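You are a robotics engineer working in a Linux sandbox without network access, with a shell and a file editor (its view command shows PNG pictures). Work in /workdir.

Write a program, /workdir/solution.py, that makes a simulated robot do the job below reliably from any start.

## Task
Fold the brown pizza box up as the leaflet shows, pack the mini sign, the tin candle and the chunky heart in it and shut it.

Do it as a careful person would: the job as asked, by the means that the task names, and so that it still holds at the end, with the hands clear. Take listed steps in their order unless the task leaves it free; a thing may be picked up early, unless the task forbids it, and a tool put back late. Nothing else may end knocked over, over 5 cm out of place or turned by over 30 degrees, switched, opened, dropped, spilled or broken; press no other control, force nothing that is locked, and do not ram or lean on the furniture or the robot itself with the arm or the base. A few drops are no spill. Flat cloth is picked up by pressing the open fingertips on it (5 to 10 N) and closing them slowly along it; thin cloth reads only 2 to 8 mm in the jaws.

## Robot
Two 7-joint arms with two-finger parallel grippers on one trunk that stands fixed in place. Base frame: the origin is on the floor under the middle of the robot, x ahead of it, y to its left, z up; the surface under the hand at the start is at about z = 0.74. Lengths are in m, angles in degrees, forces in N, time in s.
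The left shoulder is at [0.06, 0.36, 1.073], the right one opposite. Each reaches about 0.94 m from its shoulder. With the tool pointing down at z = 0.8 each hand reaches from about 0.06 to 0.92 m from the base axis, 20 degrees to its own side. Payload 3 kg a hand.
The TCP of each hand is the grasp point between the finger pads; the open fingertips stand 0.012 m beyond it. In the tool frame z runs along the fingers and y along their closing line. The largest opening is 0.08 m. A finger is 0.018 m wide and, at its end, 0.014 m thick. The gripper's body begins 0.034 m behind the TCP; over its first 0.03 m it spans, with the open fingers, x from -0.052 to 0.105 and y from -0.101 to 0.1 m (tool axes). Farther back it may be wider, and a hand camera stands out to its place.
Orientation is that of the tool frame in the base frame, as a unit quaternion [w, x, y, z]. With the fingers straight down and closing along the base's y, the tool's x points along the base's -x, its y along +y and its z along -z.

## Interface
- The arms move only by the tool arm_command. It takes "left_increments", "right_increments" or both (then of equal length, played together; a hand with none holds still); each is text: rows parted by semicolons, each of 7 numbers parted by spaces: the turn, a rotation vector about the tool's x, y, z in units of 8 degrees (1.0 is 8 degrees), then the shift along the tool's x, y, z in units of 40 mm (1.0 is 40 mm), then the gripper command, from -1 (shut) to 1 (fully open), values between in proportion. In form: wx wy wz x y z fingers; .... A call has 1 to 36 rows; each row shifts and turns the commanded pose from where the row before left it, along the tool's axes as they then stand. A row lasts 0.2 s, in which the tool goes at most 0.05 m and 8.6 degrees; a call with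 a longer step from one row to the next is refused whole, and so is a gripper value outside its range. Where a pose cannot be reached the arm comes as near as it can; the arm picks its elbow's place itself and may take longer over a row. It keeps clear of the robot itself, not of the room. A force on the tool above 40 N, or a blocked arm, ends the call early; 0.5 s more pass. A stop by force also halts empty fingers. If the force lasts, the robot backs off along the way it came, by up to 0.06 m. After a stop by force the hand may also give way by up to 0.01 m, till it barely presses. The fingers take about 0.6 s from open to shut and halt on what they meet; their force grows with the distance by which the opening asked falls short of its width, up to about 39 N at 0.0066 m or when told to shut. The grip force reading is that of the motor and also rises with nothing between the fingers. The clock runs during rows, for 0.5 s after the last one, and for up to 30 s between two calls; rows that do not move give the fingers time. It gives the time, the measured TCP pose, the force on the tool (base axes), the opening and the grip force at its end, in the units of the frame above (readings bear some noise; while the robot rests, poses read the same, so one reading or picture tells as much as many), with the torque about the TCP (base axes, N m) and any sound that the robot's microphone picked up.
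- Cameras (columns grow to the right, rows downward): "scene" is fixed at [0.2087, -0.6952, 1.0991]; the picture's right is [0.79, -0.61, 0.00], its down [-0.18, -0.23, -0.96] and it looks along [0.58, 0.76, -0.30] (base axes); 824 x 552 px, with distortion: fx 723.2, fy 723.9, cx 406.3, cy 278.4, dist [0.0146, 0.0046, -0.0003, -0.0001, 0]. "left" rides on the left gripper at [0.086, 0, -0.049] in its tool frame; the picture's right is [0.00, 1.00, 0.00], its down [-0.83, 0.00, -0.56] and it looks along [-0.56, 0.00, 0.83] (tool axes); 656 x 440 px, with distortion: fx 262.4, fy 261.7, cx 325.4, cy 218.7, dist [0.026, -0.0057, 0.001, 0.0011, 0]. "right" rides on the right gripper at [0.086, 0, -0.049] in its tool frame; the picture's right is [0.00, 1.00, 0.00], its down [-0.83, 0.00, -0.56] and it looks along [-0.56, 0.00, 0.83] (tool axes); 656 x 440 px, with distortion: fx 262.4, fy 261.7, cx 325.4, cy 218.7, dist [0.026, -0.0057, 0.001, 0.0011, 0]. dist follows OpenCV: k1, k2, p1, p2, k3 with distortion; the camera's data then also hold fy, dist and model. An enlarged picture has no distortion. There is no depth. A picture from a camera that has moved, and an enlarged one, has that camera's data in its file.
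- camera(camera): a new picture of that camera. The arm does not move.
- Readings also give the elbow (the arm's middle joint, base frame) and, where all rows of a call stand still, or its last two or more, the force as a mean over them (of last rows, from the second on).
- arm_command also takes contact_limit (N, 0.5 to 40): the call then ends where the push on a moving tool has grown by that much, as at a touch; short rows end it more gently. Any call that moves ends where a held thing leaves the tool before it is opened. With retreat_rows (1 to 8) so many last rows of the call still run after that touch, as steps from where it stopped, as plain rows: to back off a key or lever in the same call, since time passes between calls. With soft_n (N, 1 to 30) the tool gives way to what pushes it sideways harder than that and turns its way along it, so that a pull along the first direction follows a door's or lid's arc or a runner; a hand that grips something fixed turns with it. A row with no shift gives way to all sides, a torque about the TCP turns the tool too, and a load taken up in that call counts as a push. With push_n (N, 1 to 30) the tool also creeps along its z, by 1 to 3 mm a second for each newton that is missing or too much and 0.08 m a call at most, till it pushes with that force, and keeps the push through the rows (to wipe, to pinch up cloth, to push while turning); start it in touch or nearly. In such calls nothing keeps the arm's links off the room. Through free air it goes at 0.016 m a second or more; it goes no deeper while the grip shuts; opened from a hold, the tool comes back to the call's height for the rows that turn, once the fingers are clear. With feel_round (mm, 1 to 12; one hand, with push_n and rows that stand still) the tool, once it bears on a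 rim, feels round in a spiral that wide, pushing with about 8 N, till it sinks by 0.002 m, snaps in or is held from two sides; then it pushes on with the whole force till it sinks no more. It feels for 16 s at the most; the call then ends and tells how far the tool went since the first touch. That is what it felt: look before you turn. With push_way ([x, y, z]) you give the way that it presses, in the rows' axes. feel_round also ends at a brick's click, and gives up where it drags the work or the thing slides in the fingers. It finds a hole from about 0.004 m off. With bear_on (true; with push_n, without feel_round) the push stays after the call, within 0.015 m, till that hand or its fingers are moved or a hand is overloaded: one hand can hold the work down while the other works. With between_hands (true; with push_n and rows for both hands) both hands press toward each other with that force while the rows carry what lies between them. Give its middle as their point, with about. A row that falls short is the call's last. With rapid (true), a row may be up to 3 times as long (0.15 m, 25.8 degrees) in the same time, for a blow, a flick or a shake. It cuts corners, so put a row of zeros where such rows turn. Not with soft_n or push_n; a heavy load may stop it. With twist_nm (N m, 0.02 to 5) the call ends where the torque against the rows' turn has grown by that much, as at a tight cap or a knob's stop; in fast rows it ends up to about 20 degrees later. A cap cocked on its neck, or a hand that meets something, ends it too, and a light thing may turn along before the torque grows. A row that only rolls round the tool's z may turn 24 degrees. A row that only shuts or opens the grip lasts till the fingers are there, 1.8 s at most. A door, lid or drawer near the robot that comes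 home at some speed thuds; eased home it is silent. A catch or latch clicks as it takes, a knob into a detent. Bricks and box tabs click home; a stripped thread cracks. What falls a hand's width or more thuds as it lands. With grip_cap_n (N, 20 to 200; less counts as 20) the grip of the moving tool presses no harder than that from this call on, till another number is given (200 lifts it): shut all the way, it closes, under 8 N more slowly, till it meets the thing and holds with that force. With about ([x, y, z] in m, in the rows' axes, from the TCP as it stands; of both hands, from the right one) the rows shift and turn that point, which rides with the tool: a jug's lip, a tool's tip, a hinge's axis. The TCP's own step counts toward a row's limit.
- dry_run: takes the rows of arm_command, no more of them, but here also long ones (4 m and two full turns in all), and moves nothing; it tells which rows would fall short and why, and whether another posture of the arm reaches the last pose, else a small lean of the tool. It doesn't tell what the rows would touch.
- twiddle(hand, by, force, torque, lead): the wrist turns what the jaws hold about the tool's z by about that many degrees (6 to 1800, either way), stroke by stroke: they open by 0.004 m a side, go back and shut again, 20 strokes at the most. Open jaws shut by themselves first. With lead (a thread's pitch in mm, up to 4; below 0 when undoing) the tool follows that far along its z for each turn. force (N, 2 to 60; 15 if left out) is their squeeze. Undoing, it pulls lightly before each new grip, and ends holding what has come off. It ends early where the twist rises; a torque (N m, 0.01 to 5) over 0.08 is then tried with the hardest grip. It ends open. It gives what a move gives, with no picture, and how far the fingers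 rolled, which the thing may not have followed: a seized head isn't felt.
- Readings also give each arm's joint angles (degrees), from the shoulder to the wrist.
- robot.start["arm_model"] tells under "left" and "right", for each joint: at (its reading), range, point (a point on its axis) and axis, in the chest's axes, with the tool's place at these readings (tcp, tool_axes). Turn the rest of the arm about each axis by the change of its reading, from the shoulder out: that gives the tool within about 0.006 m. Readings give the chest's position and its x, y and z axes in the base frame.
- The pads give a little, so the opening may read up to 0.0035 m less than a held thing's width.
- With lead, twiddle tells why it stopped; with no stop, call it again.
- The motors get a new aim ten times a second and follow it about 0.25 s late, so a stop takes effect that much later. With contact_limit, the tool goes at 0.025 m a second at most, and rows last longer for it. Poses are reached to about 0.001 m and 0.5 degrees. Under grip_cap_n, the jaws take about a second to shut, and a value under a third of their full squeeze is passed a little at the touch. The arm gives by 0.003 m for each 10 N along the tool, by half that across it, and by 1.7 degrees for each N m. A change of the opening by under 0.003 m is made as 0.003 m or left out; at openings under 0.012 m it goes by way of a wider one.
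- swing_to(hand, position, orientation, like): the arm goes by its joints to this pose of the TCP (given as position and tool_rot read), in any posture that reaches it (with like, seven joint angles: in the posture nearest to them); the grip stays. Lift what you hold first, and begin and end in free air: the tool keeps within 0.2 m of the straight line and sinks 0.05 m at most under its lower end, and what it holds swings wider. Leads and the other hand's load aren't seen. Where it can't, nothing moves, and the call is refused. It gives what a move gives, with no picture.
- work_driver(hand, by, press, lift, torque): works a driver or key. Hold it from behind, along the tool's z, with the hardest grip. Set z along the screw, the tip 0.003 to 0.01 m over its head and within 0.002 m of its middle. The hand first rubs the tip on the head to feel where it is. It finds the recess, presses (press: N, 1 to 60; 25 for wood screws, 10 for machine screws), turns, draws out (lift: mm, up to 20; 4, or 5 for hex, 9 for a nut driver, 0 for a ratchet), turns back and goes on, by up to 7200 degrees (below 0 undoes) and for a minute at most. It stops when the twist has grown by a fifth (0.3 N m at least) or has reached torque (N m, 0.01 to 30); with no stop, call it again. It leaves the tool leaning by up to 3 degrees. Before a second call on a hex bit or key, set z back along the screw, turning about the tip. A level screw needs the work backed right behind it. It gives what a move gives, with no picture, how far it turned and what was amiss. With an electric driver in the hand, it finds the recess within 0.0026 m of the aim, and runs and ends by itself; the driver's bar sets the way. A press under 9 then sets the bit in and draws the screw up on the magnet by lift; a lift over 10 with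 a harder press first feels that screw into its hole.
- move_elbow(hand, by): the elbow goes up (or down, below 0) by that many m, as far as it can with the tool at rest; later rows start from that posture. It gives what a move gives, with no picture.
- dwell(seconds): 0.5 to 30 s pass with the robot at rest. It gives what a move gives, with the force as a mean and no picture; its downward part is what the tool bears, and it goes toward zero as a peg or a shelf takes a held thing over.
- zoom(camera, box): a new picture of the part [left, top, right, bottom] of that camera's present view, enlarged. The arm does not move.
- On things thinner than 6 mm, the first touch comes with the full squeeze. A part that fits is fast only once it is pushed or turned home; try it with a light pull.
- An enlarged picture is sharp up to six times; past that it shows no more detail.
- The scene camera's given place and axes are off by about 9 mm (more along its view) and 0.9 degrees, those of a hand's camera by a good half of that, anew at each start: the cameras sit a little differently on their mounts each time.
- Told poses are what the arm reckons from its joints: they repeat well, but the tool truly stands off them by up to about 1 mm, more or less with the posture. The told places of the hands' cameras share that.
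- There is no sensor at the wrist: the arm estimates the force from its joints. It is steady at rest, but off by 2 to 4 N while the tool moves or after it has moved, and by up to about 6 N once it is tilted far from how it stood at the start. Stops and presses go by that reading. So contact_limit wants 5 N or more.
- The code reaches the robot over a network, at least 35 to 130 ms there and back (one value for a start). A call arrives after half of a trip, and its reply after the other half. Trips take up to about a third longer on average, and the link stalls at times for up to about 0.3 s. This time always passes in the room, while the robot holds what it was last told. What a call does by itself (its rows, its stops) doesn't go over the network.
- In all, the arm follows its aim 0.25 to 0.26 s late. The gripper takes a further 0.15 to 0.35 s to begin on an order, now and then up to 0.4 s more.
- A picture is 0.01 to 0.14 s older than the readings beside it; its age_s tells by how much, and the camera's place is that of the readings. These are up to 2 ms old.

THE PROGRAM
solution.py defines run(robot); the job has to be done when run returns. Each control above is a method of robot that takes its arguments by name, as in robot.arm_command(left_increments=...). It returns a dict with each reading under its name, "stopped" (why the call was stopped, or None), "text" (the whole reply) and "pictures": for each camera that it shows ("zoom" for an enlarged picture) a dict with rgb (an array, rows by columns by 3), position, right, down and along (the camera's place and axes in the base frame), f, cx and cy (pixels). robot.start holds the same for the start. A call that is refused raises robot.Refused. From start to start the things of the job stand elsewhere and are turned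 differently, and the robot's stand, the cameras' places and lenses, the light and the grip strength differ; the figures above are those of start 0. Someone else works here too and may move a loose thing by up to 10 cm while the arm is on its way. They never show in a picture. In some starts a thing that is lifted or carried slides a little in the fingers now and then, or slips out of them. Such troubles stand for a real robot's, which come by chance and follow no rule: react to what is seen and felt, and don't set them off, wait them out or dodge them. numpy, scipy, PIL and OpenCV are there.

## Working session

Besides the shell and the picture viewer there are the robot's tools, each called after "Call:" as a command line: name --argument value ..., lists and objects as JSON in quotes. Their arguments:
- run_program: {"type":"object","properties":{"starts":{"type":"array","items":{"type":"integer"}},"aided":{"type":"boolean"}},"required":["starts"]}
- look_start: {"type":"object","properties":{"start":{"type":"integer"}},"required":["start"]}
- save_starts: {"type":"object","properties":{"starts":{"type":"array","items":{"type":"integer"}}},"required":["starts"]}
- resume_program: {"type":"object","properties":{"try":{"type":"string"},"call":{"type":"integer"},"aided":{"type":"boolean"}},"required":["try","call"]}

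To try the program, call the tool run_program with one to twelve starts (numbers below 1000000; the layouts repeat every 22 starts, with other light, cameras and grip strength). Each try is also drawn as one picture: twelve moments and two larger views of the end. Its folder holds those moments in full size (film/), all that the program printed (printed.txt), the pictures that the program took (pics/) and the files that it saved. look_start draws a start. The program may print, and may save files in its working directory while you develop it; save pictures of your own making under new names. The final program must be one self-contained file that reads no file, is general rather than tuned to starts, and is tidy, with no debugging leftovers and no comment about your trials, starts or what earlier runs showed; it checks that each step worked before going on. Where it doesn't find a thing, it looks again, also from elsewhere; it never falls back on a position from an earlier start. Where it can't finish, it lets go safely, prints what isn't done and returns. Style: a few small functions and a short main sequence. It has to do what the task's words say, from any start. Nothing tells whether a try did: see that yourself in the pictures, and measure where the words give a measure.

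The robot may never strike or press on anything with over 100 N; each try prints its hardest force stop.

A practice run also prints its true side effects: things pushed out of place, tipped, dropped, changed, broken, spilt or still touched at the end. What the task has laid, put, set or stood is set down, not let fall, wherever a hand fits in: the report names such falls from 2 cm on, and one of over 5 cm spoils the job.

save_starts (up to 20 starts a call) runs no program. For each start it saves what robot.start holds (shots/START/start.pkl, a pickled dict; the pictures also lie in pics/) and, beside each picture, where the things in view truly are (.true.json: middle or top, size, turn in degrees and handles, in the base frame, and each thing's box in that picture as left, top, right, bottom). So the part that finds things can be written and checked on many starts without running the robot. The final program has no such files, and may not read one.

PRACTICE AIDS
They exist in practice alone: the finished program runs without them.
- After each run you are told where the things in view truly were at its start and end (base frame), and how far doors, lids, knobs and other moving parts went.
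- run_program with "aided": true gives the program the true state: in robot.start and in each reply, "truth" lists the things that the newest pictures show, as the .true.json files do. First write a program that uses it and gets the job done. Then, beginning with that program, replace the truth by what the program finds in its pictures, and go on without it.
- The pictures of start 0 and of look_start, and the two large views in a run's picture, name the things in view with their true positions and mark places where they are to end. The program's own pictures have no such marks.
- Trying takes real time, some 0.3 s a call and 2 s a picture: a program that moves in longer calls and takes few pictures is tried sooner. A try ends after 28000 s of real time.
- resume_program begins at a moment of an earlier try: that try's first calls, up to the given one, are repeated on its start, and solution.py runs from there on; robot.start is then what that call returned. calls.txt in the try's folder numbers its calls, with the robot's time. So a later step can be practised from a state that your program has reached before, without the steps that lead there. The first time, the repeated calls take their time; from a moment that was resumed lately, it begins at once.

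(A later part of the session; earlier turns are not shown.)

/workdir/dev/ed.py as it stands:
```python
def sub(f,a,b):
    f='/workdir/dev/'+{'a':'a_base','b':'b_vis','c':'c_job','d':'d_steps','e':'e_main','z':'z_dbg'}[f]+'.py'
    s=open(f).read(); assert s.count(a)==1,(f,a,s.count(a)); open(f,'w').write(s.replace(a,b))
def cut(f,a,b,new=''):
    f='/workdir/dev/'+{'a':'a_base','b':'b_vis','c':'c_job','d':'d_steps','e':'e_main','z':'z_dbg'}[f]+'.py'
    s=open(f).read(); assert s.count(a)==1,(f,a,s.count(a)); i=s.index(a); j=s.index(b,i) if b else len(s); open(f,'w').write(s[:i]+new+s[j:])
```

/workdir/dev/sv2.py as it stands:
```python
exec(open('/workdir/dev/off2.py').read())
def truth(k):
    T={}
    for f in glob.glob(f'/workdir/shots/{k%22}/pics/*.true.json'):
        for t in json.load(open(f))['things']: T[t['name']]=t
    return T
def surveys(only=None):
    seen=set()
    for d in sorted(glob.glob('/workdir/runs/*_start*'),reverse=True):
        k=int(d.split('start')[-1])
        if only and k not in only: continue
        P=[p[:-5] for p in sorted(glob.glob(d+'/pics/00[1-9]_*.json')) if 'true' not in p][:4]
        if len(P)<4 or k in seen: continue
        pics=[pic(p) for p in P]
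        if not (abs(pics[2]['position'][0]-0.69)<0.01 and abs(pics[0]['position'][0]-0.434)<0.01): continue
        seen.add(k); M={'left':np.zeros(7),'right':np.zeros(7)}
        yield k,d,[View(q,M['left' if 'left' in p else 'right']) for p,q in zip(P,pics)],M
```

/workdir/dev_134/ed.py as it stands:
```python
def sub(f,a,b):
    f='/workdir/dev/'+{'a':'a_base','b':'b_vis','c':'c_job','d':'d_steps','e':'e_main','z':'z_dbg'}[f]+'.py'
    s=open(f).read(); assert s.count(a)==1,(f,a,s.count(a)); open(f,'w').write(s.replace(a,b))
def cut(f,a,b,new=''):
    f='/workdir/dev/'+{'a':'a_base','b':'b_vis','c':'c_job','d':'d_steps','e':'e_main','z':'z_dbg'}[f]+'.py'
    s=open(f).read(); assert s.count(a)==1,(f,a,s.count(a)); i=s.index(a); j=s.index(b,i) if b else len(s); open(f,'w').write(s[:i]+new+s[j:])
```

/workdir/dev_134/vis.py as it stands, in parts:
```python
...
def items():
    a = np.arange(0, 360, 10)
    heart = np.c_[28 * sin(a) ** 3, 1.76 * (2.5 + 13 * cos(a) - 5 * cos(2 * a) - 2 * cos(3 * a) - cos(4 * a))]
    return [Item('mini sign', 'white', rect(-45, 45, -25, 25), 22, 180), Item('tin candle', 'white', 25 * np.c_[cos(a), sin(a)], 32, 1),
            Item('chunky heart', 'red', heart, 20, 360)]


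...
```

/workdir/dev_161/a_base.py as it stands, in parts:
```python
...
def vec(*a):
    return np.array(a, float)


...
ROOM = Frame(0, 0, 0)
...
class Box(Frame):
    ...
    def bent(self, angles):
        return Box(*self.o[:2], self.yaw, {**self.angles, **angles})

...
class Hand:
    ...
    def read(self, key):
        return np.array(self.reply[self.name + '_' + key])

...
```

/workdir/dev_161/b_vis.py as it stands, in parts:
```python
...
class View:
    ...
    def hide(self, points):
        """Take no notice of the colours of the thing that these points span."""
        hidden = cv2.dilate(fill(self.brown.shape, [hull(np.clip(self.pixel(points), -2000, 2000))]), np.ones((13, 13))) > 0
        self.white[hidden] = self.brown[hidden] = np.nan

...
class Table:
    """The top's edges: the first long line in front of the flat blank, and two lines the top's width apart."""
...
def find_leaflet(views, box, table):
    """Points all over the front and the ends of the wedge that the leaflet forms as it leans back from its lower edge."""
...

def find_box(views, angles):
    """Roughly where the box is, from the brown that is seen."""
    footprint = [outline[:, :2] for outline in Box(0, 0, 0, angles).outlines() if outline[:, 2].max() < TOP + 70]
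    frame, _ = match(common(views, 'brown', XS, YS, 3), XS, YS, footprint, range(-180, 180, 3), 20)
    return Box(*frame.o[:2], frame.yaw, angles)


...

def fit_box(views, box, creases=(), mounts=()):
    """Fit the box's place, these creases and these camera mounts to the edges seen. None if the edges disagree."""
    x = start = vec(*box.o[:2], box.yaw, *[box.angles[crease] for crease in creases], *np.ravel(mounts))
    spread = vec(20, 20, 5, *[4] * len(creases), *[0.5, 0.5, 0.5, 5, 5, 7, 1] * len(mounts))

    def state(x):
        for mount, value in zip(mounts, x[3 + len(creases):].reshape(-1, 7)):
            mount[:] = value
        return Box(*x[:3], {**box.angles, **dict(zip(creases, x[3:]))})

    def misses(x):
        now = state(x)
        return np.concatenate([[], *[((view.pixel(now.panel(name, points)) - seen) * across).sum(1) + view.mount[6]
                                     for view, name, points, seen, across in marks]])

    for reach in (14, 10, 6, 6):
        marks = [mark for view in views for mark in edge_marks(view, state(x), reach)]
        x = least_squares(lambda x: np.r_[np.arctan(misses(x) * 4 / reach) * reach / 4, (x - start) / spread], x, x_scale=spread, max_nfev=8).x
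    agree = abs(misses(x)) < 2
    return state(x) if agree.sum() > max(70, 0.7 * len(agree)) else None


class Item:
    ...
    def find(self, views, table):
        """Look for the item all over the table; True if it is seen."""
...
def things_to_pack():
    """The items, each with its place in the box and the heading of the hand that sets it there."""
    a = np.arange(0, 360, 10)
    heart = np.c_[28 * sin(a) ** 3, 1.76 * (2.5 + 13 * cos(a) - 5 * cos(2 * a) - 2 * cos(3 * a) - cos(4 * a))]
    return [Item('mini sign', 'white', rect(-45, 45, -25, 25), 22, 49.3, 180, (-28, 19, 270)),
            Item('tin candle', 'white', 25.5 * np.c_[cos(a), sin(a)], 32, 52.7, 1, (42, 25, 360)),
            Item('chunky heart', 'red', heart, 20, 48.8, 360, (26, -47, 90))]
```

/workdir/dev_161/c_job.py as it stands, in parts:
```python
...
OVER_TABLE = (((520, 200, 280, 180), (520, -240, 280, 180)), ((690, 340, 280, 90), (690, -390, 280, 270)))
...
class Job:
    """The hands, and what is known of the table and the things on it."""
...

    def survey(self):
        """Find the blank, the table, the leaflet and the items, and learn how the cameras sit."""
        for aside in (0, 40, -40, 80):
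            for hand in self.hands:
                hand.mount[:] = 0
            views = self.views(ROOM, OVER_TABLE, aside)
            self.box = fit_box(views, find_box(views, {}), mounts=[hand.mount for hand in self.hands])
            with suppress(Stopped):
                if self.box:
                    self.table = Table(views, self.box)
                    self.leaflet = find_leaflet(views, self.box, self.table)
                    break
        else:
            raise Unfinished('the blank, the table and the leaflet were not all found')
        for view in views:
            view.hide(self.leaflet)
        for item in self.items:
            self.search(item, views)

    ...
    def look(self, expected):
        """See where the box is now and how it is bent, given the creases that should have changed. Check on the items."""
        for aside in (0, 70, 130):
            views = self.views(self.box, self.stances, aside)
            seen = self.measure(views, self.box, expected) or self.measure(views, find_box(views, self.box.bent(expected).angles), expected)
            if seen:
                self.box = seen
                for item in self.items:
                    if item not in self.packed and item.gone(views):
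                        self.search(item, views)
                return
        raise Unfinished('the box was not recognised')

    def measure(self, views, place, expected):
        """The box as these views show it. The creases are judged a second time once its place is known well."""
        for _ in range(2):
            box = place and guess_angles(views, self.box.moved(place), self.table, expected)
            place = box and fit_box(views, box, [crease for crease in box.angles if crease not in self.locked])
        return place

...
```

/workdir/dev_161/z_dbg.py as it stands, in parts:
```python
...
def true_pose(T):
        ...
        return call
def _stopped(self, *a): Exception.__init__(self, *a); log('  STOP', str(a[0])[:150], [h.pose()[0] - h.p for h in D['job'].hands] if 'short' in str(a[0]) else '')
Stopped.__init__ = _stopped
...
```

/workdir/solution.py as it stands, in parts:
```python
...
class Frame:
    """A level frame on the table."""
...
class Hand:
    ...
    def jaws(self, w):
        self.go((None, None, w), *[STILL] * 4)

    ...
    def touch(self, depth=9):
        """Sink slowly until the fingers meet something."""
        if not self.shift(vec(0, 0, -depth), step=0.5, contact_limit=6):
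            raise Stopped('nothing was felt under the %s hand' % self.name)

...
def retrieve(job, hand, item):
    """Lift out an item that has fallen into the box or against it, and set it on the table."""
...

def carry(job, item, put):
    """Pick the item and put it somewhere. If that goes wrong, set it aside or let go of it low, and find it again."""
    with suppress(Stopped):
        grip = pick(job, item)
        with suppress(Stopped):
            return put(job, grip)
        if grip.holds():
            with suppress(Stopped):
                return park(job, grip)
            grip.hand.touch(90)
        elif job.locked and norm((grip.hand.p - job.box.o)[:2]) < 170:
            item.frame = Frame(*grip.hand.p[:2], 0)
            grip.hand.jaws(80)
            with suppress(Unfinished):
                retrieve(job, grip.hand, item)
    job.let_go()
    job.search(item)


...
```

```bash
cd /workdir && python3 - <<'E'
exec(open('/workdir/dev/ed.py').read())
sub('b','''def find_box(views, angles):
    """Roughly where the box is, from the brown that is seen."""''','''def find_box(views, angles, yaw):
    """Roughly where the box is, within a quarter turn of `yaw`, from the brown that is seen."""''')
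sub('b',"footprint, range(-180, 180, 3), 20)","footprint, yaw + np.arange(-90, 90, 3), 20)")
sub('b','''def fit_box(views, box, creases=(), mounts=()):
    """Fit the box's place, these creases and these camera mounts to the edges seen. None if the edges disagree."""''',
'''def fit_box(views, box, creases=(), mounts=(), share=0.7):
    """Fit the box's place, these creases and these camera mounts to the edges seen. None unless this share of them agrees."""''')
sub('b',"max(70, 0.7 * len(agree))","max(70, share * len(agree))")
sub('c','''    def survey(self):
        """Find the blank, the table, the leaflet and the items, and learn how the cameras sit."""
        for aside in (0, 40, -40, 80):
            for hand in self.hands:
                hand.mount[:] = 0
            views = self.views(ROOM, OVER_TABLE, aside)
            self.box = fit_box(views, find_box(views, {}), mounts=[hand.mount for hand in self.hands])
''','''    def find_blank(self, views):
        """The flat blank, which also shows how the cameras sit. Only a close fit of its edges tells which way round it lies."""
        mounts = [hand.mount for hand in self.hands]
        for yaw in (0, 180):
            box = fit_box(views, find_box(views, {}, yaw), mounts=mounts, share=0.88)
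            if box:
                return box
            for mount in mounts:
                mount[:] = 0

    def survey(self):
        """Find the blank, the table, the leaflet and the items."""
        for aside in (0, 40, -40, 80):
            views = self.views(ROOM, OVER_TABLE, aside)
            self.box = self.find_blank(views)
''')
sub('c','''            seen = self.measure(views, self.box, expected) or self.measure(views, find_box(views, self.box.bent(expected).angles), expected)
''','''            seen = (self.measure(views, self.box, expected)
                    or self.measure(views, find_box(views, self.box.bent(expected).angles, self.box.yaw), expected))
''')
E
grep -n "find_box" dev/[abcde]_*.py; sh dev/build dbg
cat > /tmp/a2.py <<'E'
exec(open('/workdir/dev/sv2.py').read())
only=[int(a) for a in sys.argv[1:]]
for k,d,views,M in surveys(only):
    T=truth(k); tp=true_pose(T)
    class J: hands=[type('H',(),{'mount':M[n]}) for n in ('left','right')]
    b=Job.find_blank(J,views)
    if not b: print(k,'NO BOX'); continue
    try:
        t=Table(views,b); L=find_leaflet(views,b,t)
    except Exception as e: print(k,'FAIL',e); continue
    for v in views: v.hide(L)
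    out=[]
    for it in things_to_pack():
        ok=any(it.find(some,t) for some in (views,*zip(views)))
        out.append('%.0f'%norm(it.frame.o[:2]-vec(*T[it.name]['centre'][:2])*1000) if ok else 'MISS')
    print(k,k%22,vec(*b.o[:2],b.yaw)-tp,vec(t.near,t.right),(L[0,:2]+L[36,:2])/2,*out,flush=True)
E
sed -i "s/^def _stopped(self, \*a): Exception.__init__(self, \*a); log/def _stopped(self, *a): Exception.__init__(self, *a); D['job'] and log/" dev/z_dbg.py
cd /tmp && time python3 /tmp/a2.py | sort -k2,2n
```

```text
dev/b_vis.py:164:def find_box(views, angles, yaw):
dev/c_job.py:49:            box = fit_box(views, find_box(views, {}, yaw), mounts=mounts, share=0.88)
dev/c_job.py:86:                    or self.measure(views, find_box(views, self.box.bent(expected).angles, self.box.yaw), expected))
0 0 [ 0.2 -1.   0.1] [ 555.2 -390. ] [942. -92.] 2 1 2
22 0 [ 0.9  0.3 -0.1] [ 557.1 -388. ] [938. -96.] 4 3 2
44 0 [0.7 0.5 0.1] [ 555.6 -390. ] [942. -92.] 2 1 1
1 1 [ 1.4 -0.4  0.2] [ 506.1 -488. ] [902. -28.] 3 4 1
23 1 [0.6 0.6 0.2] [ 506.8 -490. ] [902. -44.] 4 4 1
2 2 [-0.2  0.3  0.1] [ 505.3 -340. ] [898. -40.] 1 1 1
24 2 [ 0.5  1.  -0.3] [ 504.1 -340. ] [898. -48.] 1 0 2
46 2 [ 0.7  0.4 -0.2] [ 506.4 -338. ] [894. -40.] 2 2 2
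25 3 [-1.2  0.4  0. ] [ 454.1 -389. ] [846.  16.] 2 2 2
3 3 [ 0.5  0.1 -0.4] [ 456.7 -395. ] [846.  12.] 6 3 1
47 3 [ 0.8 -0.2 -0.3] [ 457.3 -388. ] [846.  24.] 3 3 1
26 4 [ 0.4 -0.9 -0.1] [ 506.3 -488. ] [ 874. -160.] 1 2 3
4 4 [ 0.7 -0.7  0.2] [ 505.8 -489. ] [ 874. -168.] 2 3 1
48 4 [0.8 1.1 0.2] [ 506.7 -484. ] [ 870. -152.] 4 2 1
27 5 [ 0.9  1.  -0.3] [ 557.1 -538. ] [894. -32.] 2 2 3
49 5 [ 0.1 -0.7  0.3] [ 556.3 -538. ] [894. -24.] 3 3 2
5 5 [-0.6 -0.3  0.4] [ 555. -538.] [894. -32.] 3 3 2
28 6 [-0.4 -0.2  0.2] [ 455.7 -390. ] [842. -32.] 1 1 2
6 6 [ 0.9  1.3 -0.3] [ 455.8 -388. ] [842. -32.] 3 1 3
29 7 [-0.5 -0.2 -0.4] [ 554. -488.] [950.  48.] 3 3 2
51 7 [-0.6 -1.1  0. ] [ 553.7 -488. ] [950.  52.] 4 1 1
7 7 [ 0.   0.9 -0.6] [ 554.4 -488. ] [950.  64.] 6 3 3
30 8 [-0.5 -0.6  0.8] [ 452.8 -490. ] [870. -16.] 3 6 5
8 8 [-0.2 -0.8  0.2] [ 454.2 -488. ] [870. -20.] 1 1 3
31 9 [-0.2  0.8  0.1] [ 454.4 -290. ] [850. 148.] 1 2 1
9 9 [0.7 1.3 0.1] [ 456.1 -290. ] [850. 140.] 2 4 0
10 10 [-0.5 -0.1  0. ] [ 455. -388.] [846.  32.] 1 1 1
32 10 [-1.1 -0.5  0.2] [ 454. -390.] [846.  32.] 2 1 3
11 11 [-0.8  0.9 -0.3] [ 505.7 -436. ] [910.  28.] 2 4 2
33 11 [-0.9 -0.5  0.5] [ 505.9 -440. ] [910.  28.] 3 4 3
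100 12 [ 0.1 -0.6  0.3] [ 506.1 -438. ] [ 898. -132.] 2 2 2
12 12 [-0.8 -0.7  0.2] [ 505.3 -438. ] [ 894. -120.] 0 2 2
34 12 [-0.2 -0.8  0.1] [ 505.9 -438. ] [ 894. -120.] 0 1 1
101 13 [ 0.5 -0.2  0.2] [ 505.8 -440. ] [930.  40.] 2 4 2
13 13 [ 1.   0.5 -0.2] [ 507.7 -442. ] [930.  32.] 4 3 1
35 13 [ 2.  -0.4 -0.3] [ 508.3 -440. ] [934.  32.] 2 1 3
102 14 [ 0.7 -1.5  0.4] [ 556.7 -440. ] [958.  44.] 1 1 2
14 14 [-0.5 -0.5  0.5] [ 554.5 -439. ] [958.  48.] 1 1 2
36 14 [ 0.5 -0.5  0. ] [ 555.9 -440. ] [962.  60.] 2 1 3
103 15 [-0.2  0.8 -0.1] [ 454.3 -390. ] [830.  -8.] 3 1 0
15 15 [ 0.1  0.1 -0.1] [ 455.1 -390. ] [830.  -4.] 0 1 1
37 15 [ 0.4  1.2 -0.1] [ 454.9 -390. ] [830.  -8.] 3 1 1
104 16 [-0.3 -0.3 -0.2] [ 455.1 -388. ] [858.  60.] 2 2 2
16 16 [-0.4  1.  -0.3] [ 454.2 -388. ] [858.  60.] 2 2 2
38 16 [ 0.6  0.  -0. ] [ 456.2 -388. ] [858.  56.] 2 2 2
105 17 [ 0.6 -0.2  0.2] [ 505.9 -488. ] [882. -16.] 3 4 1
17 17 [0.5 1.9 0.1] [ 507. -490.] [882. -16.] 3 5 1
39 17 [-0.1  2.1 -0.1] [ 506.7 -490. ] [882. -12.] 2 4 1
106 18 [-0.2 -0.5  0.3] [ 454.2 -392. ] [842.  96.] 2 4 2
18 18 [-0.5  0.9  0.5] [ 455.3 -390. ] [842.  96.] 2 4 2
40 18 [ 1.2 -0.9  0.3] [ 458.9 -390. ] [842.  92.] 3 3 3
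107 19 [-0.9  0.9 -0.1] [ 453.6 -388. ] [806. -16.] 2 3 1
41 19 [-0.3  0.8 -0.4] [ 455. -388.] [810. -40.] 3 2 1
108 20 [-0.1  0.5  0. ] [ 555. -438.] [966.  24.] 2 2 1
20 20 [ 0.3 -0.6 -0.1] [ 554.9 -438. ] [970.  20.] 2 2 1
42 20 [ 0.2  0.  -0.4] [ 556. -442.] [966.  12.] 4 3 3
109 21 [1.1 0.4 0. ] [ 556.7 -440. ] [938. -48.] 2 2 2
21 21 [-0.2  0.2  0.3] [ 555.4 -438. ] [938. -40.] 2 0 1
43 21 [0.2 0.6 0.1] [ 556.5 -436. ] [938. -32.] 4 3 2
real	3m42.415s
user	4m51.820s
sys	0m0.811s
```

```bash
cd /workdir && python3 - <<'E'
exec(open('/workdir/dev/ed.py').read())
sub('c','''            grip.hand.touch(90)
        elif job.locked and norm((grip.hand.p - job.box.o)[:2]) < 170:
            item.frame = Frame(*grip.hand.p[:2], 0)
            grip.hand.jaws(80)
            with suppress(Unfinished):
                retrieve(job, grip.hand, item)
''','''            grip.hand.touch(90)
        else:
            recover(job, grip.hand, item)
''')
sub('c','''def carry(job, item, put):''','''def recover(job, hand, item):
    """Deal with an item that has left the fingers: near the box, it may have fallen into it."""
    print('The %s slipped from the fingers; looking for it again.' % item.name)
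    if job.locked and norm((hand.p - job.box.o)[:2]) < 170:
        item.frame = Frame(*hand.p[:2], 0)
        hand.jaws(80)
        with suppress(Unfinished):
            retrieve(job, hand, item)


def carry(job, item, put):''')
E
sh dev/build && cp solution.py dev/final_165.py && python3 -m pyflakes solution.py 2>/dev/null; awk 'length>150' solution.py | wc -l
```

```text
2
```

Call:
run_program --starts '[110,111,112,113,114,115,116,117,118,119,120,123]' --aided false

```text
start 110: the program ran to its end; ended at 942 s after 425 calls; force stops 1, the hardest at 40 N; side effects: none; picture: runs/165_start110/film.png
truly, at the start (base frame, m): brown pizza box middle [0.717, 0.069, 0.741], turned 166.0 degrees; mini sign middle [0.622, -0.329, 0.751], turned 2.0 degrees; brown pizza box inside top [0.717, 0.068, 0.743], turned 166.0 degrees; tin candle middle [0.753, -0.321, 0.756], turned -12.0 degrees; chunky heart middle [0.87, 0.33, 0.75], turned -91.0 degrees; brown pizza box right front ear middle [0.639, 0.211, 0.741], turned to -0.0 degrees (shut 90.0, open 0.0); brown pizza box right side middle [0.61, 0.097, 0.741], turned to 0.0 degrees (shut 90.0, open 0.0); brown pizza box front wall middle [0.746, 0.182, 0.741], turned to -0.0 degrees (shut 90.0, open 0.0); brown pizza box right back ear middle [0.582, -0.015, 0.741], turned to 0.0 degrees (shut 90.0, open 0.0); brown pizza box wall top middle [0.753, 0.208, 0.741], turned to -0.0 degrees (shut 90.0, open 0.0); brown pizza box inner wall middle [0.76, 0.234, 0.741], turned to 0.0 degrees (shut 90.0, open 0.0); brown pizza box lid flap middle [0.635, -0.252, 0.741], turned to 0.0 degrees (shut 90.0, open 0.0); brown pizza box right lid wing middle [0.563, -0.128, 0.741], turned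 to 0.0 degrees (shut 90.0, open 0.0); brown pizza box back wall middle [0.688, -0.043, 0.741], turned to -0.0 degrees (shut 90.0, open 0.0); brown pizza box lid middle [0.661, -0.15, 0.741], turned to 0.0 degrees (shut 90.0, open 0.0); brown pizza box left front ear middle [0.853, 0.156, 0.741], turned to -0.0 degrees (shut 90.0, open 0.0)
truly, at the end (base frame, m): brown pizza box middle [0.633, 0.044, 0.741], turned 121.0 degrees; brown pizza box inside top [0.632, 0.043, 0.743], turned 121.0 degrees; brown pizza box lid middle [0.629, 0.041, 0.786], turned to 91.7 degrees (shut 90.0, open 0.0); brown pizza box wall top middle [0.709, 0.09, 0.79], turned to 82.7 degrees (shut 90.0, open 0.0); brown pizza box right lid wing middle [0.588, 0.113, 0.767], turned to 87.7 degrees (shut 90.0, open 0.0); brown pizza box right side middle [0.588, 0.118, 0.766], turned to 89.4 degrees (shut 90.0, open 0.0); brown pizza box left lid wing middle [0.675, -0.028, 0.767], turned to 87.7 degrees (shut 90.0, open 0.0); brown pizza box left side middle [0.679, -0.03, 0.766], turned to 89.4 degrees (shut 90.0, open 0.0); brown pizza box inner wall middle [0.706, 0.088, 0.767], turned to 96.4 degrees (shut 90.0, open 0.0); brown pizza box lid flap middle [0.701, 0.085, 0.763], turned to 94.5 degrees (shut 90.0, open 0.0); brown pizza box front wall middle [0.712, 0.092, 0.766], turned to 89.4 degrees (shut 90.0, open 0.0); brown pizza box right back ear middle [0.527, 0.049, 0.766], turned to 90.0 degrees (shut 90.0, open 0.0); brown pizza box left back ear middle [0.589, -0.053, 0.766], turned to 90.0 degrees (shut 90.0, open 0.0); brown pizza box back wall middle [0.555, -0.004, 0.766], turned to 90.5 degrees (shut 90.0, open 0.0); box leaflet middle [1.033, -0.099, 0.873], turned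 -101.0 degrees
truly, parts that move: brown pizza box right front ear turns from 90 (shut) to 0 (open) degrees: -0 at the start, -74.2 to 100.7 on the way, 89.6 at the end; brown pizza box right side turns from 90 (shut) to 0 (open) degrees: 0 at the start, 0 to 159.7 on the way, 89.4 at the end; brown pizza box front wall turns from 90 (shut) to 0 (open) degrees: -0 at the start, -0.1 to 92.1 on the way, 89.4 at the end; brown pizza box right back ear turns from 90 (shut) to 0 (open) degrees: 0 at the start, -74.2 to 90 on the way, 90 at the end; brown pizza box wall top turns from 90 (shut) to 0 (open) degrees: -0 at the start, -0 to 88.4 on the way, 82.7 at the end; brown pizza box inner wall turns from 90 (shut) to 0 (open) degrees: 0 at the start, 0 to 121.6 on the way, 96.4 at the end; brown pizza box lid flap turns from 90 (shut) to 0 (open) degrees: 0 at the start, 0 to 172 on the way, 94.5 at the end; brown pizza box right lid wing turns from 90 (shut) to 0 (open) degrees: 0 at the start, -0.5 to 94.4 on the way, 87.7 at the end

start 111: the program ran to its end; ended at 967 s after 402 calls; force stops 0; side effects: none; picture: runs/165_start111/film.png
truly, at the start (base frame, m): brown pizza box middle [0.655, 0.013, 0.741], turned 151.0 degrees; mini sign middle [0.562, -0.413, 0.751], turned 77.0 degrees; brown pizza box inside top [0.655, 0.011, 0.743], turned 151.0 degrees; tin candle middle [0.686, -0.427, 0.756], turned 11.0 degrees; chunky heart middle [0.795, 0.261, 0.75], turned -158.0 degrees; brown pizza box lid flap middle [0.492, -0.277, 0.741], turned to 0.0 degrees (shut 90.0, open 0.0); brown pizza box lid middle [0.544, -0.184, 0.741], turned to -0.0 degrees (shut 90.0, open 0.0); brown pizza box right lid wing middle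 [0.455, -0.138, 0.741], turned to 0.0 degrees (shut 90.0, open 0.0); brown pizza box left lid wing middle [0.63, -0.237, 0.741], turned to 0.0 degrees (shut 90.0, open 0.0); brown pizza box right front ear middle [0.617, 0.169, 0.741], turned to -0.0 degrees (shut 90.0, open 0.0); brown pizza box wall top middle [0.726, 0.138, 0.741], turned to -0.0 degrees (shut 90.0, open 0.0); brown pizza box front wall middle [0.712, 0.114, 0.741], turned to -0.0 degrees (shut 90.0, open 0.0); brown pizza box inner wall middle [0.739, 0.161, 0.741], turned to 0.0 degrees (shut 90.0, open 0.0); brown pizza box right side middle [0.559, 0.067, 0.741], turned to 0.0 degrees (shut 90.0, open 0.0); brown pizza box back wall middle [0.598, -0.088, 0.741], turned to -0.0 degrees (shut 90.0, open 0.0); brown pizza box right back ear middle [0.503, -0.033, 0.741], turned to 0.0 degrees (shut 90.0, open 0.0)
truly, at the end (base frame, m): brown pizza box middle [0.586, 0.008, 0.741], turned 120.0 degrees; brown pizza box inside top [0.584, 0.007, 0.743], turned 120.0 degrees; brown pizza box lid middle [0.582, 0.005, 0.786], turned to 91.7 degrees (shut 90.0, open 0.0); brown pizza box wall top middle [0.662, 0.052, 0.79], turned to 83.8 degrees (shut 90.0, open 0.0); brown pizza box right lid wing middle [0.542, 0.078, 0.767], turned to 87.7 degrees (shut 90.0, open 0.0); brown pizza box right side middle [0.542, 0.083, 0.766], turned to 89.4 degrees (shut 90.0, open 0.0); brown pizza box left lid wing middle [0.625, -0.065, 0.767], turned to 87.7 degrees (shut 90.0, open 0.0); brown pizza box left side middle [0.629, -0.068, 0.766], turned to 89.4 degrees (shut 90.0, open 0.0); brown pizza box inner wall middle [0.659, 0.05, 0.767], turned to 95.3 degrees (shut 90.0, open 0.0); brown pizza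 box lid flap middle [0.654, 0.047, 0.763], turned to 94.4 degrees (shut 90.0, open 0.0); brown pizza box front wall middle [0.665, 0.054, 0.766], turned to 89.4 degrees (shut 90.0, open 0.0); brown pizza box back wall middle [0.507, -0.038, 0.766], turned to 90.5 degrees (shut 90.0, open 0.0); box leaflet middle [0.993, -0.02, 0.873], turned -80.0 degrees
truly, parts that move: brown pizza box lid flap turns from 90 (shut) to 0 (open) degrees: 0 at the start, 0 to 172 on the way, 94.4 at the end; brown pizza box lid turns from 90 (shut) to 0 (open) degrees: -0 at the start, -1.1 to 91.7 on the way, 91.7 at the end; brown pizza box right lid wing turns from 90 (shut) to 0 (open) degrees: 0 at the start, -1.5 to 94.5 on the way, 87.7 at the end; brown pizza box left lid wing turns from 90 (shut) to 0 (open) degrees: 0 at the start, 0 to 102.3 on the way, 87.7 at the end; brown pizza box right front ear turns from 90 (shut) to 0 (open) degrees: -0 at the start, -76.5 to 98.7 on the way, 89.6 at the end; brown pizza box wall top turns from 90 (shut) to 0 (open) degrees: -0 at the start, -0 to 89.3 on the way, 83.8 at the end; brown pizza box front wall turns from 90 (shut) to 0 (open) degrees: -0 at the start, -0 to 91.8 on the way, 89.4 at the end; brown pizza box inner wall turns from 90 (shut) to 0 (open) degrees: 0 at the start, 0 to 120.5 on the way, 95.3 at the end

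start 112: the program ran to its end; ended at 1020 s after 454 calls; force stops 0; side effects: none; picture: runs/165_start112/film.png
truly, at the start (base frame, m): brown pizza box middle [0.71, 0.164, 0.741], turned 165.0 degrees; mini sign middle [0.58, -0.241, 0.751], turned -24.0 degrees; brown pizza box inside top [0.709, 0.162, 0.743], turned 165.0 degrees; tin candle middle [0.815, -0.269, 0.756], turned 53.0 degrees; chunky heart middle [0.875, 0.364, 0.75], turned 29.0 degrees; brown pizza box right side middle [0.603, 0.192, 0.741], turned to 0.0 degrees (shut 90.0, open 0.0); brown pizza box right front ear middle [0.633, 0.305, 0.741], turned to -0.0 degrees (shut 90.0, open 0.0); brown pizza box lid flap middle [0.625, -0.158, 0.741], turned to 0.0 degrees (shut 90.0, open 0.0); brown pizza box right back ear middle [0.574, 0.08, 0.741], turned to 0.0 degrees (shut 90.0, open 0.0); brown pizza box front wall middle [0.739, 0.276, 0.741], turned to -0.0 degrees (shut 90.0, open 0.0); tea towel middle [0.658, -0.507, 0.757], its own corners [[0.784, -0.505, 0.742], [0.689, -0.497, 0.741], [0.535, -0.575, 0.741], [0.607, -0.465, 0.755]], 19% lying open; brown pizza box wall top middle [0.746, 0.302, 0.741], turned to -0.0 degrees (shut 90.0, open 0.0); brown pizza box inner wall middle [0.753, 0.328, 0.741], turned to 0.0 degrees (shut 90.0, open 0.0); brown pizza box lid middle [0.652, -0.055, 0.741], turned to 0.0 degrees (shut 90.0, open 0.0); brown pizza box left lid wing middle [0.749, -0.084, 0.741], turned to 0.0 degrees (shut 90.0, open 0.0); brown pizza box back wall middle [0.68, 0.052, 0.741], turned to -0.0 degrees (shut 90.0, open 0.0)
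truly, at the end (base frame, m): brown pizza box middle [0.584, 0.01, 0.741], turned 120.0 degrees; brown pizza box inside top [0.583, 0.009, 0.743], turned 120.0 degrees; brown pizza box lid middle [0.58, 0.007, 0.786], turned to 91.7 degrees (shut 90.0, open 0.0); brown pizza box wall top middle [0.661, 0.054, 0.79], turned to 83.5 degrees (shut 90.0, open 0.0); brown pizza box right lid wing middle [0.541, 0.08, 0.767], turned to 87.7 degrees (shut 90.0, open 0.0); brown pizza box right side middle [0.54, 0.085, 0.766], turned to 89.4 degrees (shut 90.0, open 0.0); brown pizza box left lid wing middle [0.624, -0.063, 0.767], turned to 87.7 degrees (shut 90.0, open 0.0); brown pizza box left side middle [0.628, -0.065, 0.766], turned to 89.4 degrees (shut 90.0, open 0.0); brown pizza box inner wall middle [0.657, 0.052, 0.767], turned to 95.5 degrees (shut 90.0, open 0.0); brown pizza box lid flap middle [0.653, 0.049, 0.763], turned to 94.0 degrees (shut 90.0, open 0.0); brown pizza box front wall middle [0.663, 0.056, 0.766], turned to 89.4 degrees (shut 90.0, open 0.0); brown pizza box right back ear middle [0.478, 0.017, 0.766], turned to 90.0 degrees (shut 90.0, open 0.0); brown pizza box back wall middle [0.505, -0.036, 0.766], turned to 90.5 degrees (shut 90.0, open 0.0); box leaflet middle [0.989, -0.049, 0.873], turned -93.0 degrees; tea towel middle [0.658, -0.507, 0.757], its own corners [[0.784, -0.505, 0.742], [0.689, -0.497, 0.741], [0.535, -0.575, 0.741], [0.607, -0.465, 0.755]], 19% lying open
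truly, parts that move: brown pizza box right side turns from 90 (shut) to 0 (open) degrees: 0 at the start, 0 to 159.6 on the way, 89.4 at the end; brown pizza box right front ear turns from 90 (shut) to 0 (open) degrees: -0 at the start, -73.9 to 100.5 on the way, 89.6 at the end; brown pizza box lid flap turns from 90 (shut) to 0 (open) degrees: 0 at the start, 0 to 172 on the way, 94 at the end; brown pizza box right back ear turns from 90 (shut) to 0 (open) degrees: 0 at the start, -73.8 to 90 on the way, 90 at the end; brown pizza box front wall turns from 90 (shut) to 0 (open) degrees: -0 at the start, -0 to 92 on the way, 89.4 at the end; brown pizza box wall top turns from 90 (shut) to 0 (open) degrees: -0 at the start, -0 to 88.8 on the way, 83.5 at the end; brown pizza box inner wall turns from 90 (shut) to 0 (open) degrees: 0 at the start, 0 to 121.2 on the way, 95.5 at the end; brown pizza box lid turns from 90 (shut) to 0 (open) degrees: 0 at the start, -1.1 to 91.7 on the way, 91.7 at the end
The chunky heart slipped from the fingers; looking for it again.

start 113: the program ran to its end; ended at 924 s after 394 calls; force stops 0; side effects: none; picture: runs/165_start113/film.png
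truly, at the start (base frame, m): brown pizza box middle [0.686, 0.124, 0.741], turned -177.0 degrees; mini sign middle [0.882, -0.271, 0.751], turned 90.0 degrees; brown pizza box inside top [0.686, 0.122, 0.743], turned -177.0 degrees; tin candle middle [0.52, -0.265, 0.756], turned -45.0 degrees; chunky heart middle [0.555, 0.321, 0.75], turned -93.0 degrees; brown pizza box right front ear middle [0.569, 0.235, 0.741], turned to -0.0 degrees (shut 90.0, open 0.0); brown pizza box inner wall middle [0.676, 0.294, 0.741], turned to 0.0 degrees (shut 90.0, open 0.0); brown pizza box wall top middle [0.678, 0.267, 0.741], turned to -0.0 degrees (shut 90.0, open 0.0); brown pizza box front wall middle [0.679, 0.24, 0.741], turned to -0.0 degrees (shut 90.0, open 0.0); brown pizza box right side middle [0.575, 0.118, 0.741], turned to 0.0 degrees (shut 90.0, open 0.0); brown pizza box lid flap middle [0.705, -0.208, 0.741], turned to 0.0 degrees (shut 90.0, open 0.0); brown pizza box right lid wing middle [0.598, -0.111, 0.741], turned to 0.0 degrees (shut 90.0, open 0.0); brown pizza box left front ear middle [0.789, 0.248, 0.741], turned to -0.0 degrees (shut 90.0, open 0.0); brown pizza box lid middle [0.699, -0.102, 0.741], turned to 0.0 degrees (shut 90.0, open 0.0); brown pizza box right back ear middle [0.582, 0.003, 0.741], turned to 0.0 degrees (shut 90.0, open 0.0); brown pizza box left side middle [0.796, 0.13, 0.741], turned to 0.0 degrees (shut 90.0, open 0.0)
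truly, at the end (base frame, m): brown pizza box middle [0.534, -0.03, 0.741], turned 120.0 degrees; brown pizza box inside top [0.532, -0.03, 0.743], turned 120.0 degrees; brown pizza box lid middle [0.53, -0.032, 0.786], turned to 91.8 degrees (shut 90.0, open 0.0); brown pizza box wall top middle [0.61, 0.015, 0.79], turned to 84.5 degrees (shut 90.0, open 0.0); brown pizza box right lid wing middle [0.49, 0.041, 0.767], turned to 87.7 degrees (shut 90.0, open 0.0); brown pizza box right side middle [0.49, 0.045, 0.766], turned to 89.4 degrees (shut 90.0, open 0.0); brown pizza box left lid wing middle [0.574, -0.102, 0.767], turned to 87.7 degrees (shut 90.0, open 0.0); brown pizza box left side middle [0.578, -0.104, 0.766], turned to 89.4 degrees (shut 90.0, open 0.0); brown pizza box inner wall middle [0.607, 0.013, 0.767], turned to 94.6 degrees (shut 90.0, open 0.0); brown pizza box lid flap middle [0.602, 0.01, 0.763], turned to 94.6 degrees (shut 90.0, open 0.0); brown pizza box front wall middle [0.613, 0.017, 0.766], turned to 89.4 degrees (shut 90.0, open 0.0); brown pizza box back wall middle [0.455, -0.076, 0.766], turned to 90.5 degrees (shut 90.0, open 0.0); tea towel middle [0.608, -0.557, 0.757], its own corners [[0.734, -0.555, 0.742], [0.639, -0.547, 0.741], [0.485, -0.625, 0.741], [0.557, -0.516, 0.755]], 19% lying open; box leaflet middle [0.939, 0.03, 0.873], turned -85.0 degrees
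truly, parts that move: brown pizza box right front ear turns from 90 (shut) to 0 (open) degrees: -0 at the start, -76.2 to 99.9 on the way, 89.6 at the end; brown pizza box inner wall turns from 90 (shut) to 0 (open) degrees: 0 at the start, 0 to 117.1 on the way, 94.6 at the end; brown pizza box wall top turns from 90 (shut) to 0 (open) degrees: -0 at the start, -0 to 88.6 on the way, 84.5 at the end; brown pizza box front wall turns from 90 (shut) to 0 (open) degrees: -0 at the start, -0 to 91.3 on the way, 89.4 at the end; brown pizza box right side turns from 90 (shut) to 0 (open) degrees: 0 at the start, -0.1 to 160.3 on the way, 89.4 at the end; brown pizza box lid flap turns from 90 (shut) to 0 (open) degrees: 0 at the start, -0.1 to 172 on the way, 94.6 at the end; brown pizza box right lid wing turns from 90 (shut) to 0 (open) degrees: 0 at the start, 0 to 96.3 on the way, 87.7 at the end; brown pizza box left front ear turns from 90 (shut) to 0 (open) degrees: -0 at the start, -76.9 to 97.1 on the way, 89.6 at the end

start 114: the program ran to its end; ended at 901 s after 378 calls; force stops 1, the hardest at 40 N; side effects: none; picture: runs/165_start114/film.png
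truly, at the start (base frame, m): brown pizza box middle [0.723, -0.142, 0.741], turned -175.0 degrees; mini sign middle [0.576, -0.48, 0.751], turned -153.0 degrees; brown pizza box inside top [0.723, -0.144, 0.743], turned -175.0 degrees; tin candle middle [0.553, -0.352, 0.756], turned 82.0 degrees; chunky heart middle [0.829, 0.226, 0.75], turned -1.0 degrees; brown pizza box inner wall middle [0.709, 0.027, 0.741], turned to 0.0 degrees (shut 90.0, open 0.0); brown pizza box wall top middle [0.711, 0.0, 0.741], turned to -0.0 degrees (shut 90.0, open 0.0); brown pizza box front wall middle [0.713, -0.027, 0.741], turned to -0.0 degrees (shut 90.0, open 0.0); brown pizza box right front ear middle [0.603, -0.034, 0.741], turned to -0.0 degrees (shut 90.0, open 0.0); brown pizza box left front ear middle [0.823, -0.016, 0.741], turned to -0.0 degrees (shut 90.0, open 0.0); brown pizza box right back ear middle [0.622, -0.266, 0.741], turned to 0.0 degrees (shut 90.0, open 0.0); brown pizza box right lid wing middle [0.641, -0.379, 0.741], turned to 0.0 degrees (shut 90.0, open 0.0); brown pizza box right side middle [0.613, -0.151, 0.741], turned to 0.0 degrees (shut 90.0, open 0.0); brown pizza box left side middle [0.833, -0.133, 0.741], turned to 0.0 degrees (shut 90.0, open 0.0); brown pizza box back wall middle [0.732, -0.258, 0.741], turned to -0.0 degrees (shut 90.0, open 0.0); brown pizza box lid middle [0.741, -0.368, 0.741], turned to 0.0 degrees (shut 90.0, open 0.0)
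truly, at the end (base frame, m): brown pizza box middle [0.586, 0.011, 0.741], turned 121.0 degrees; brown pizza box lid middle [0.582, 0.008, 0.786], turned to 91.7 degrees (shut 90.0, open 0.0); brown pizza box wall top middle [0.662, 0.056, 0.79], turned to 86.1 degrees (shut 90.0, open 0.0); brown pizza box right lid wing middle [0.542, 0.081, 0.767], turned to 87.7 degrees (shut 90.0, open 0.0); brown pizza box right side middle [0.542, 0.085, 0.766], turned to 89.4 degrees (shut 90.0, open 0.0); brown pizza box left lid wing middle [0.627, -0.062, 0.767], turned to 87.7 degrees (shut 90.0, open 0.0); brown pizza box left side middle [0.631, -0.064, 0.766], turned to 89.4 degrees (shut 90.0, open 0.0); brown pizza box inner wall middle [0.659, 0.054, 0.766], turned to 93.0 degrees (shut 90.0, open 0.0); brown pizza box lid flap middle [0.654, 0.051, 0.763], turned to 94.3 degrees (shut 90.0, open 0.0); brown pizza box front wall middle [0.665, 0.058, 0.766], turned to 89.4 degrees (shut 90.0, open 0.0); brown pizza box back wall middle [0.508, -0.036, 0.766], turned to 90.5 degrees (shut 90.0, open 0.0); box leaflet middle [0.964, -0.154, 0.873], turned -88.0 degrees
truly, parts that move: brown pizza box inner wall turns from 90 (shut) to 0 (open) degrees: 0 at the start, 0 to 109.4 on the way, 93 at the end; brown pizza box wall top turns from 90 (shut) to 0 (open) degrees: -0 at the start, -0 to 89.2 on the way, 86.1 at the end; brown pizza box front wall turns from 90 (shut) to 0 (open) degrees: -0 at the start, -0 to 91.2 on the way, 89.4 at the end; brown pizza box right front ear turns from 90 (shut) to 0 (open) degrees: -0 at the start, -76 to 100.2 on the way, 89.6 at the end; brown pizza box left front ear turns from 90 (shut) to 0 (open) degrees: -0 at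 the start, -76 to 97.1 on the way, 89.6 at the end; brown pizza box right back ear turns from 90 (shut) to 0 (open) degrees: 0 at the start, -76 to 90 on the way, 90 at the end; brown pizza box right lid wing turns from 90 (shut) to 0 (open) degrees: 0 at the start, 0 to 97.9 on the way, 87.7 at the end; brown pizza box right side turns from 90 (shut) to 0 (open) degrees: 0 at the start, -0.2 to 160.3 on the way, 89.4 at the end

start 115: the program ran to its end; ended at 869 s after 367 calls; force stops 0; side effects: none; picture: runs/165_start115/film.png
truly, at the start (base frame, m): brown pizza box middle [0.674, -0.013, 0.741], turned -171.0 degrees; mini sign middle [0.636, -0.451, 0.751], turned -148.0 degrees; brown pizza box inside top [0.674, -0.015, 0.743], turned -171.0 degrees; tin candle middle [0.804, -0.434, 0.756], turned -43.0 degrees; chunky heart middle [0.719, 0.238, 0.75], turned 158.0 degrees; brown pizza box right lid wing middle [0.609, -0.255, 0.741], turned to 0.0 degrees (shut 90.0, open 0.0); brown pizza box wall top middle [0.652, 0.128, 0.741], turned to -0.0 degrees (shut 90.0, open 0.0); brown pizza box inner wall middle [0.648, 0.155, 0.741], turned to 0.0 degrees (shut 90.0, open 0.0); brown pizza box front wall middle [0.656, 0.101, 0.741], turned to -0.0 degrees (shut 90.0, open 0.0); brown pizza box lid flap middle [0.725, -0.342, 0.741], turned to 0.0 degrees (shut 90.0, open 0.0); brown pizza box lid middle [0.708, -0.237, 0.741], turned to 0.0 degrees (shut 90.0, open 0.0); brown pizza box left front ear middle [0.765, 0.12, 0.741], turned to -0.0 degrees (shut 90.0, open 0.0); brown pizza box right back ear middle [0.582, -0.144, 0.741], turned to 0.0 degrees (shut 90.0, open 0.0); brown pizza box right front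 ear middle [0.546, 0.086, 0.741], turned to -0.0 degrees (shut 90.0, open 0.0); brown pizza box left side middle [0.783, 0.004, 0.741], turned to 0.0 degrees (shut 90.0, open 0.0); brown pizza box right side middle [0.564, -0.03, 0.741], turned to -0.0 degrees (shut 90.0, open 0.0)
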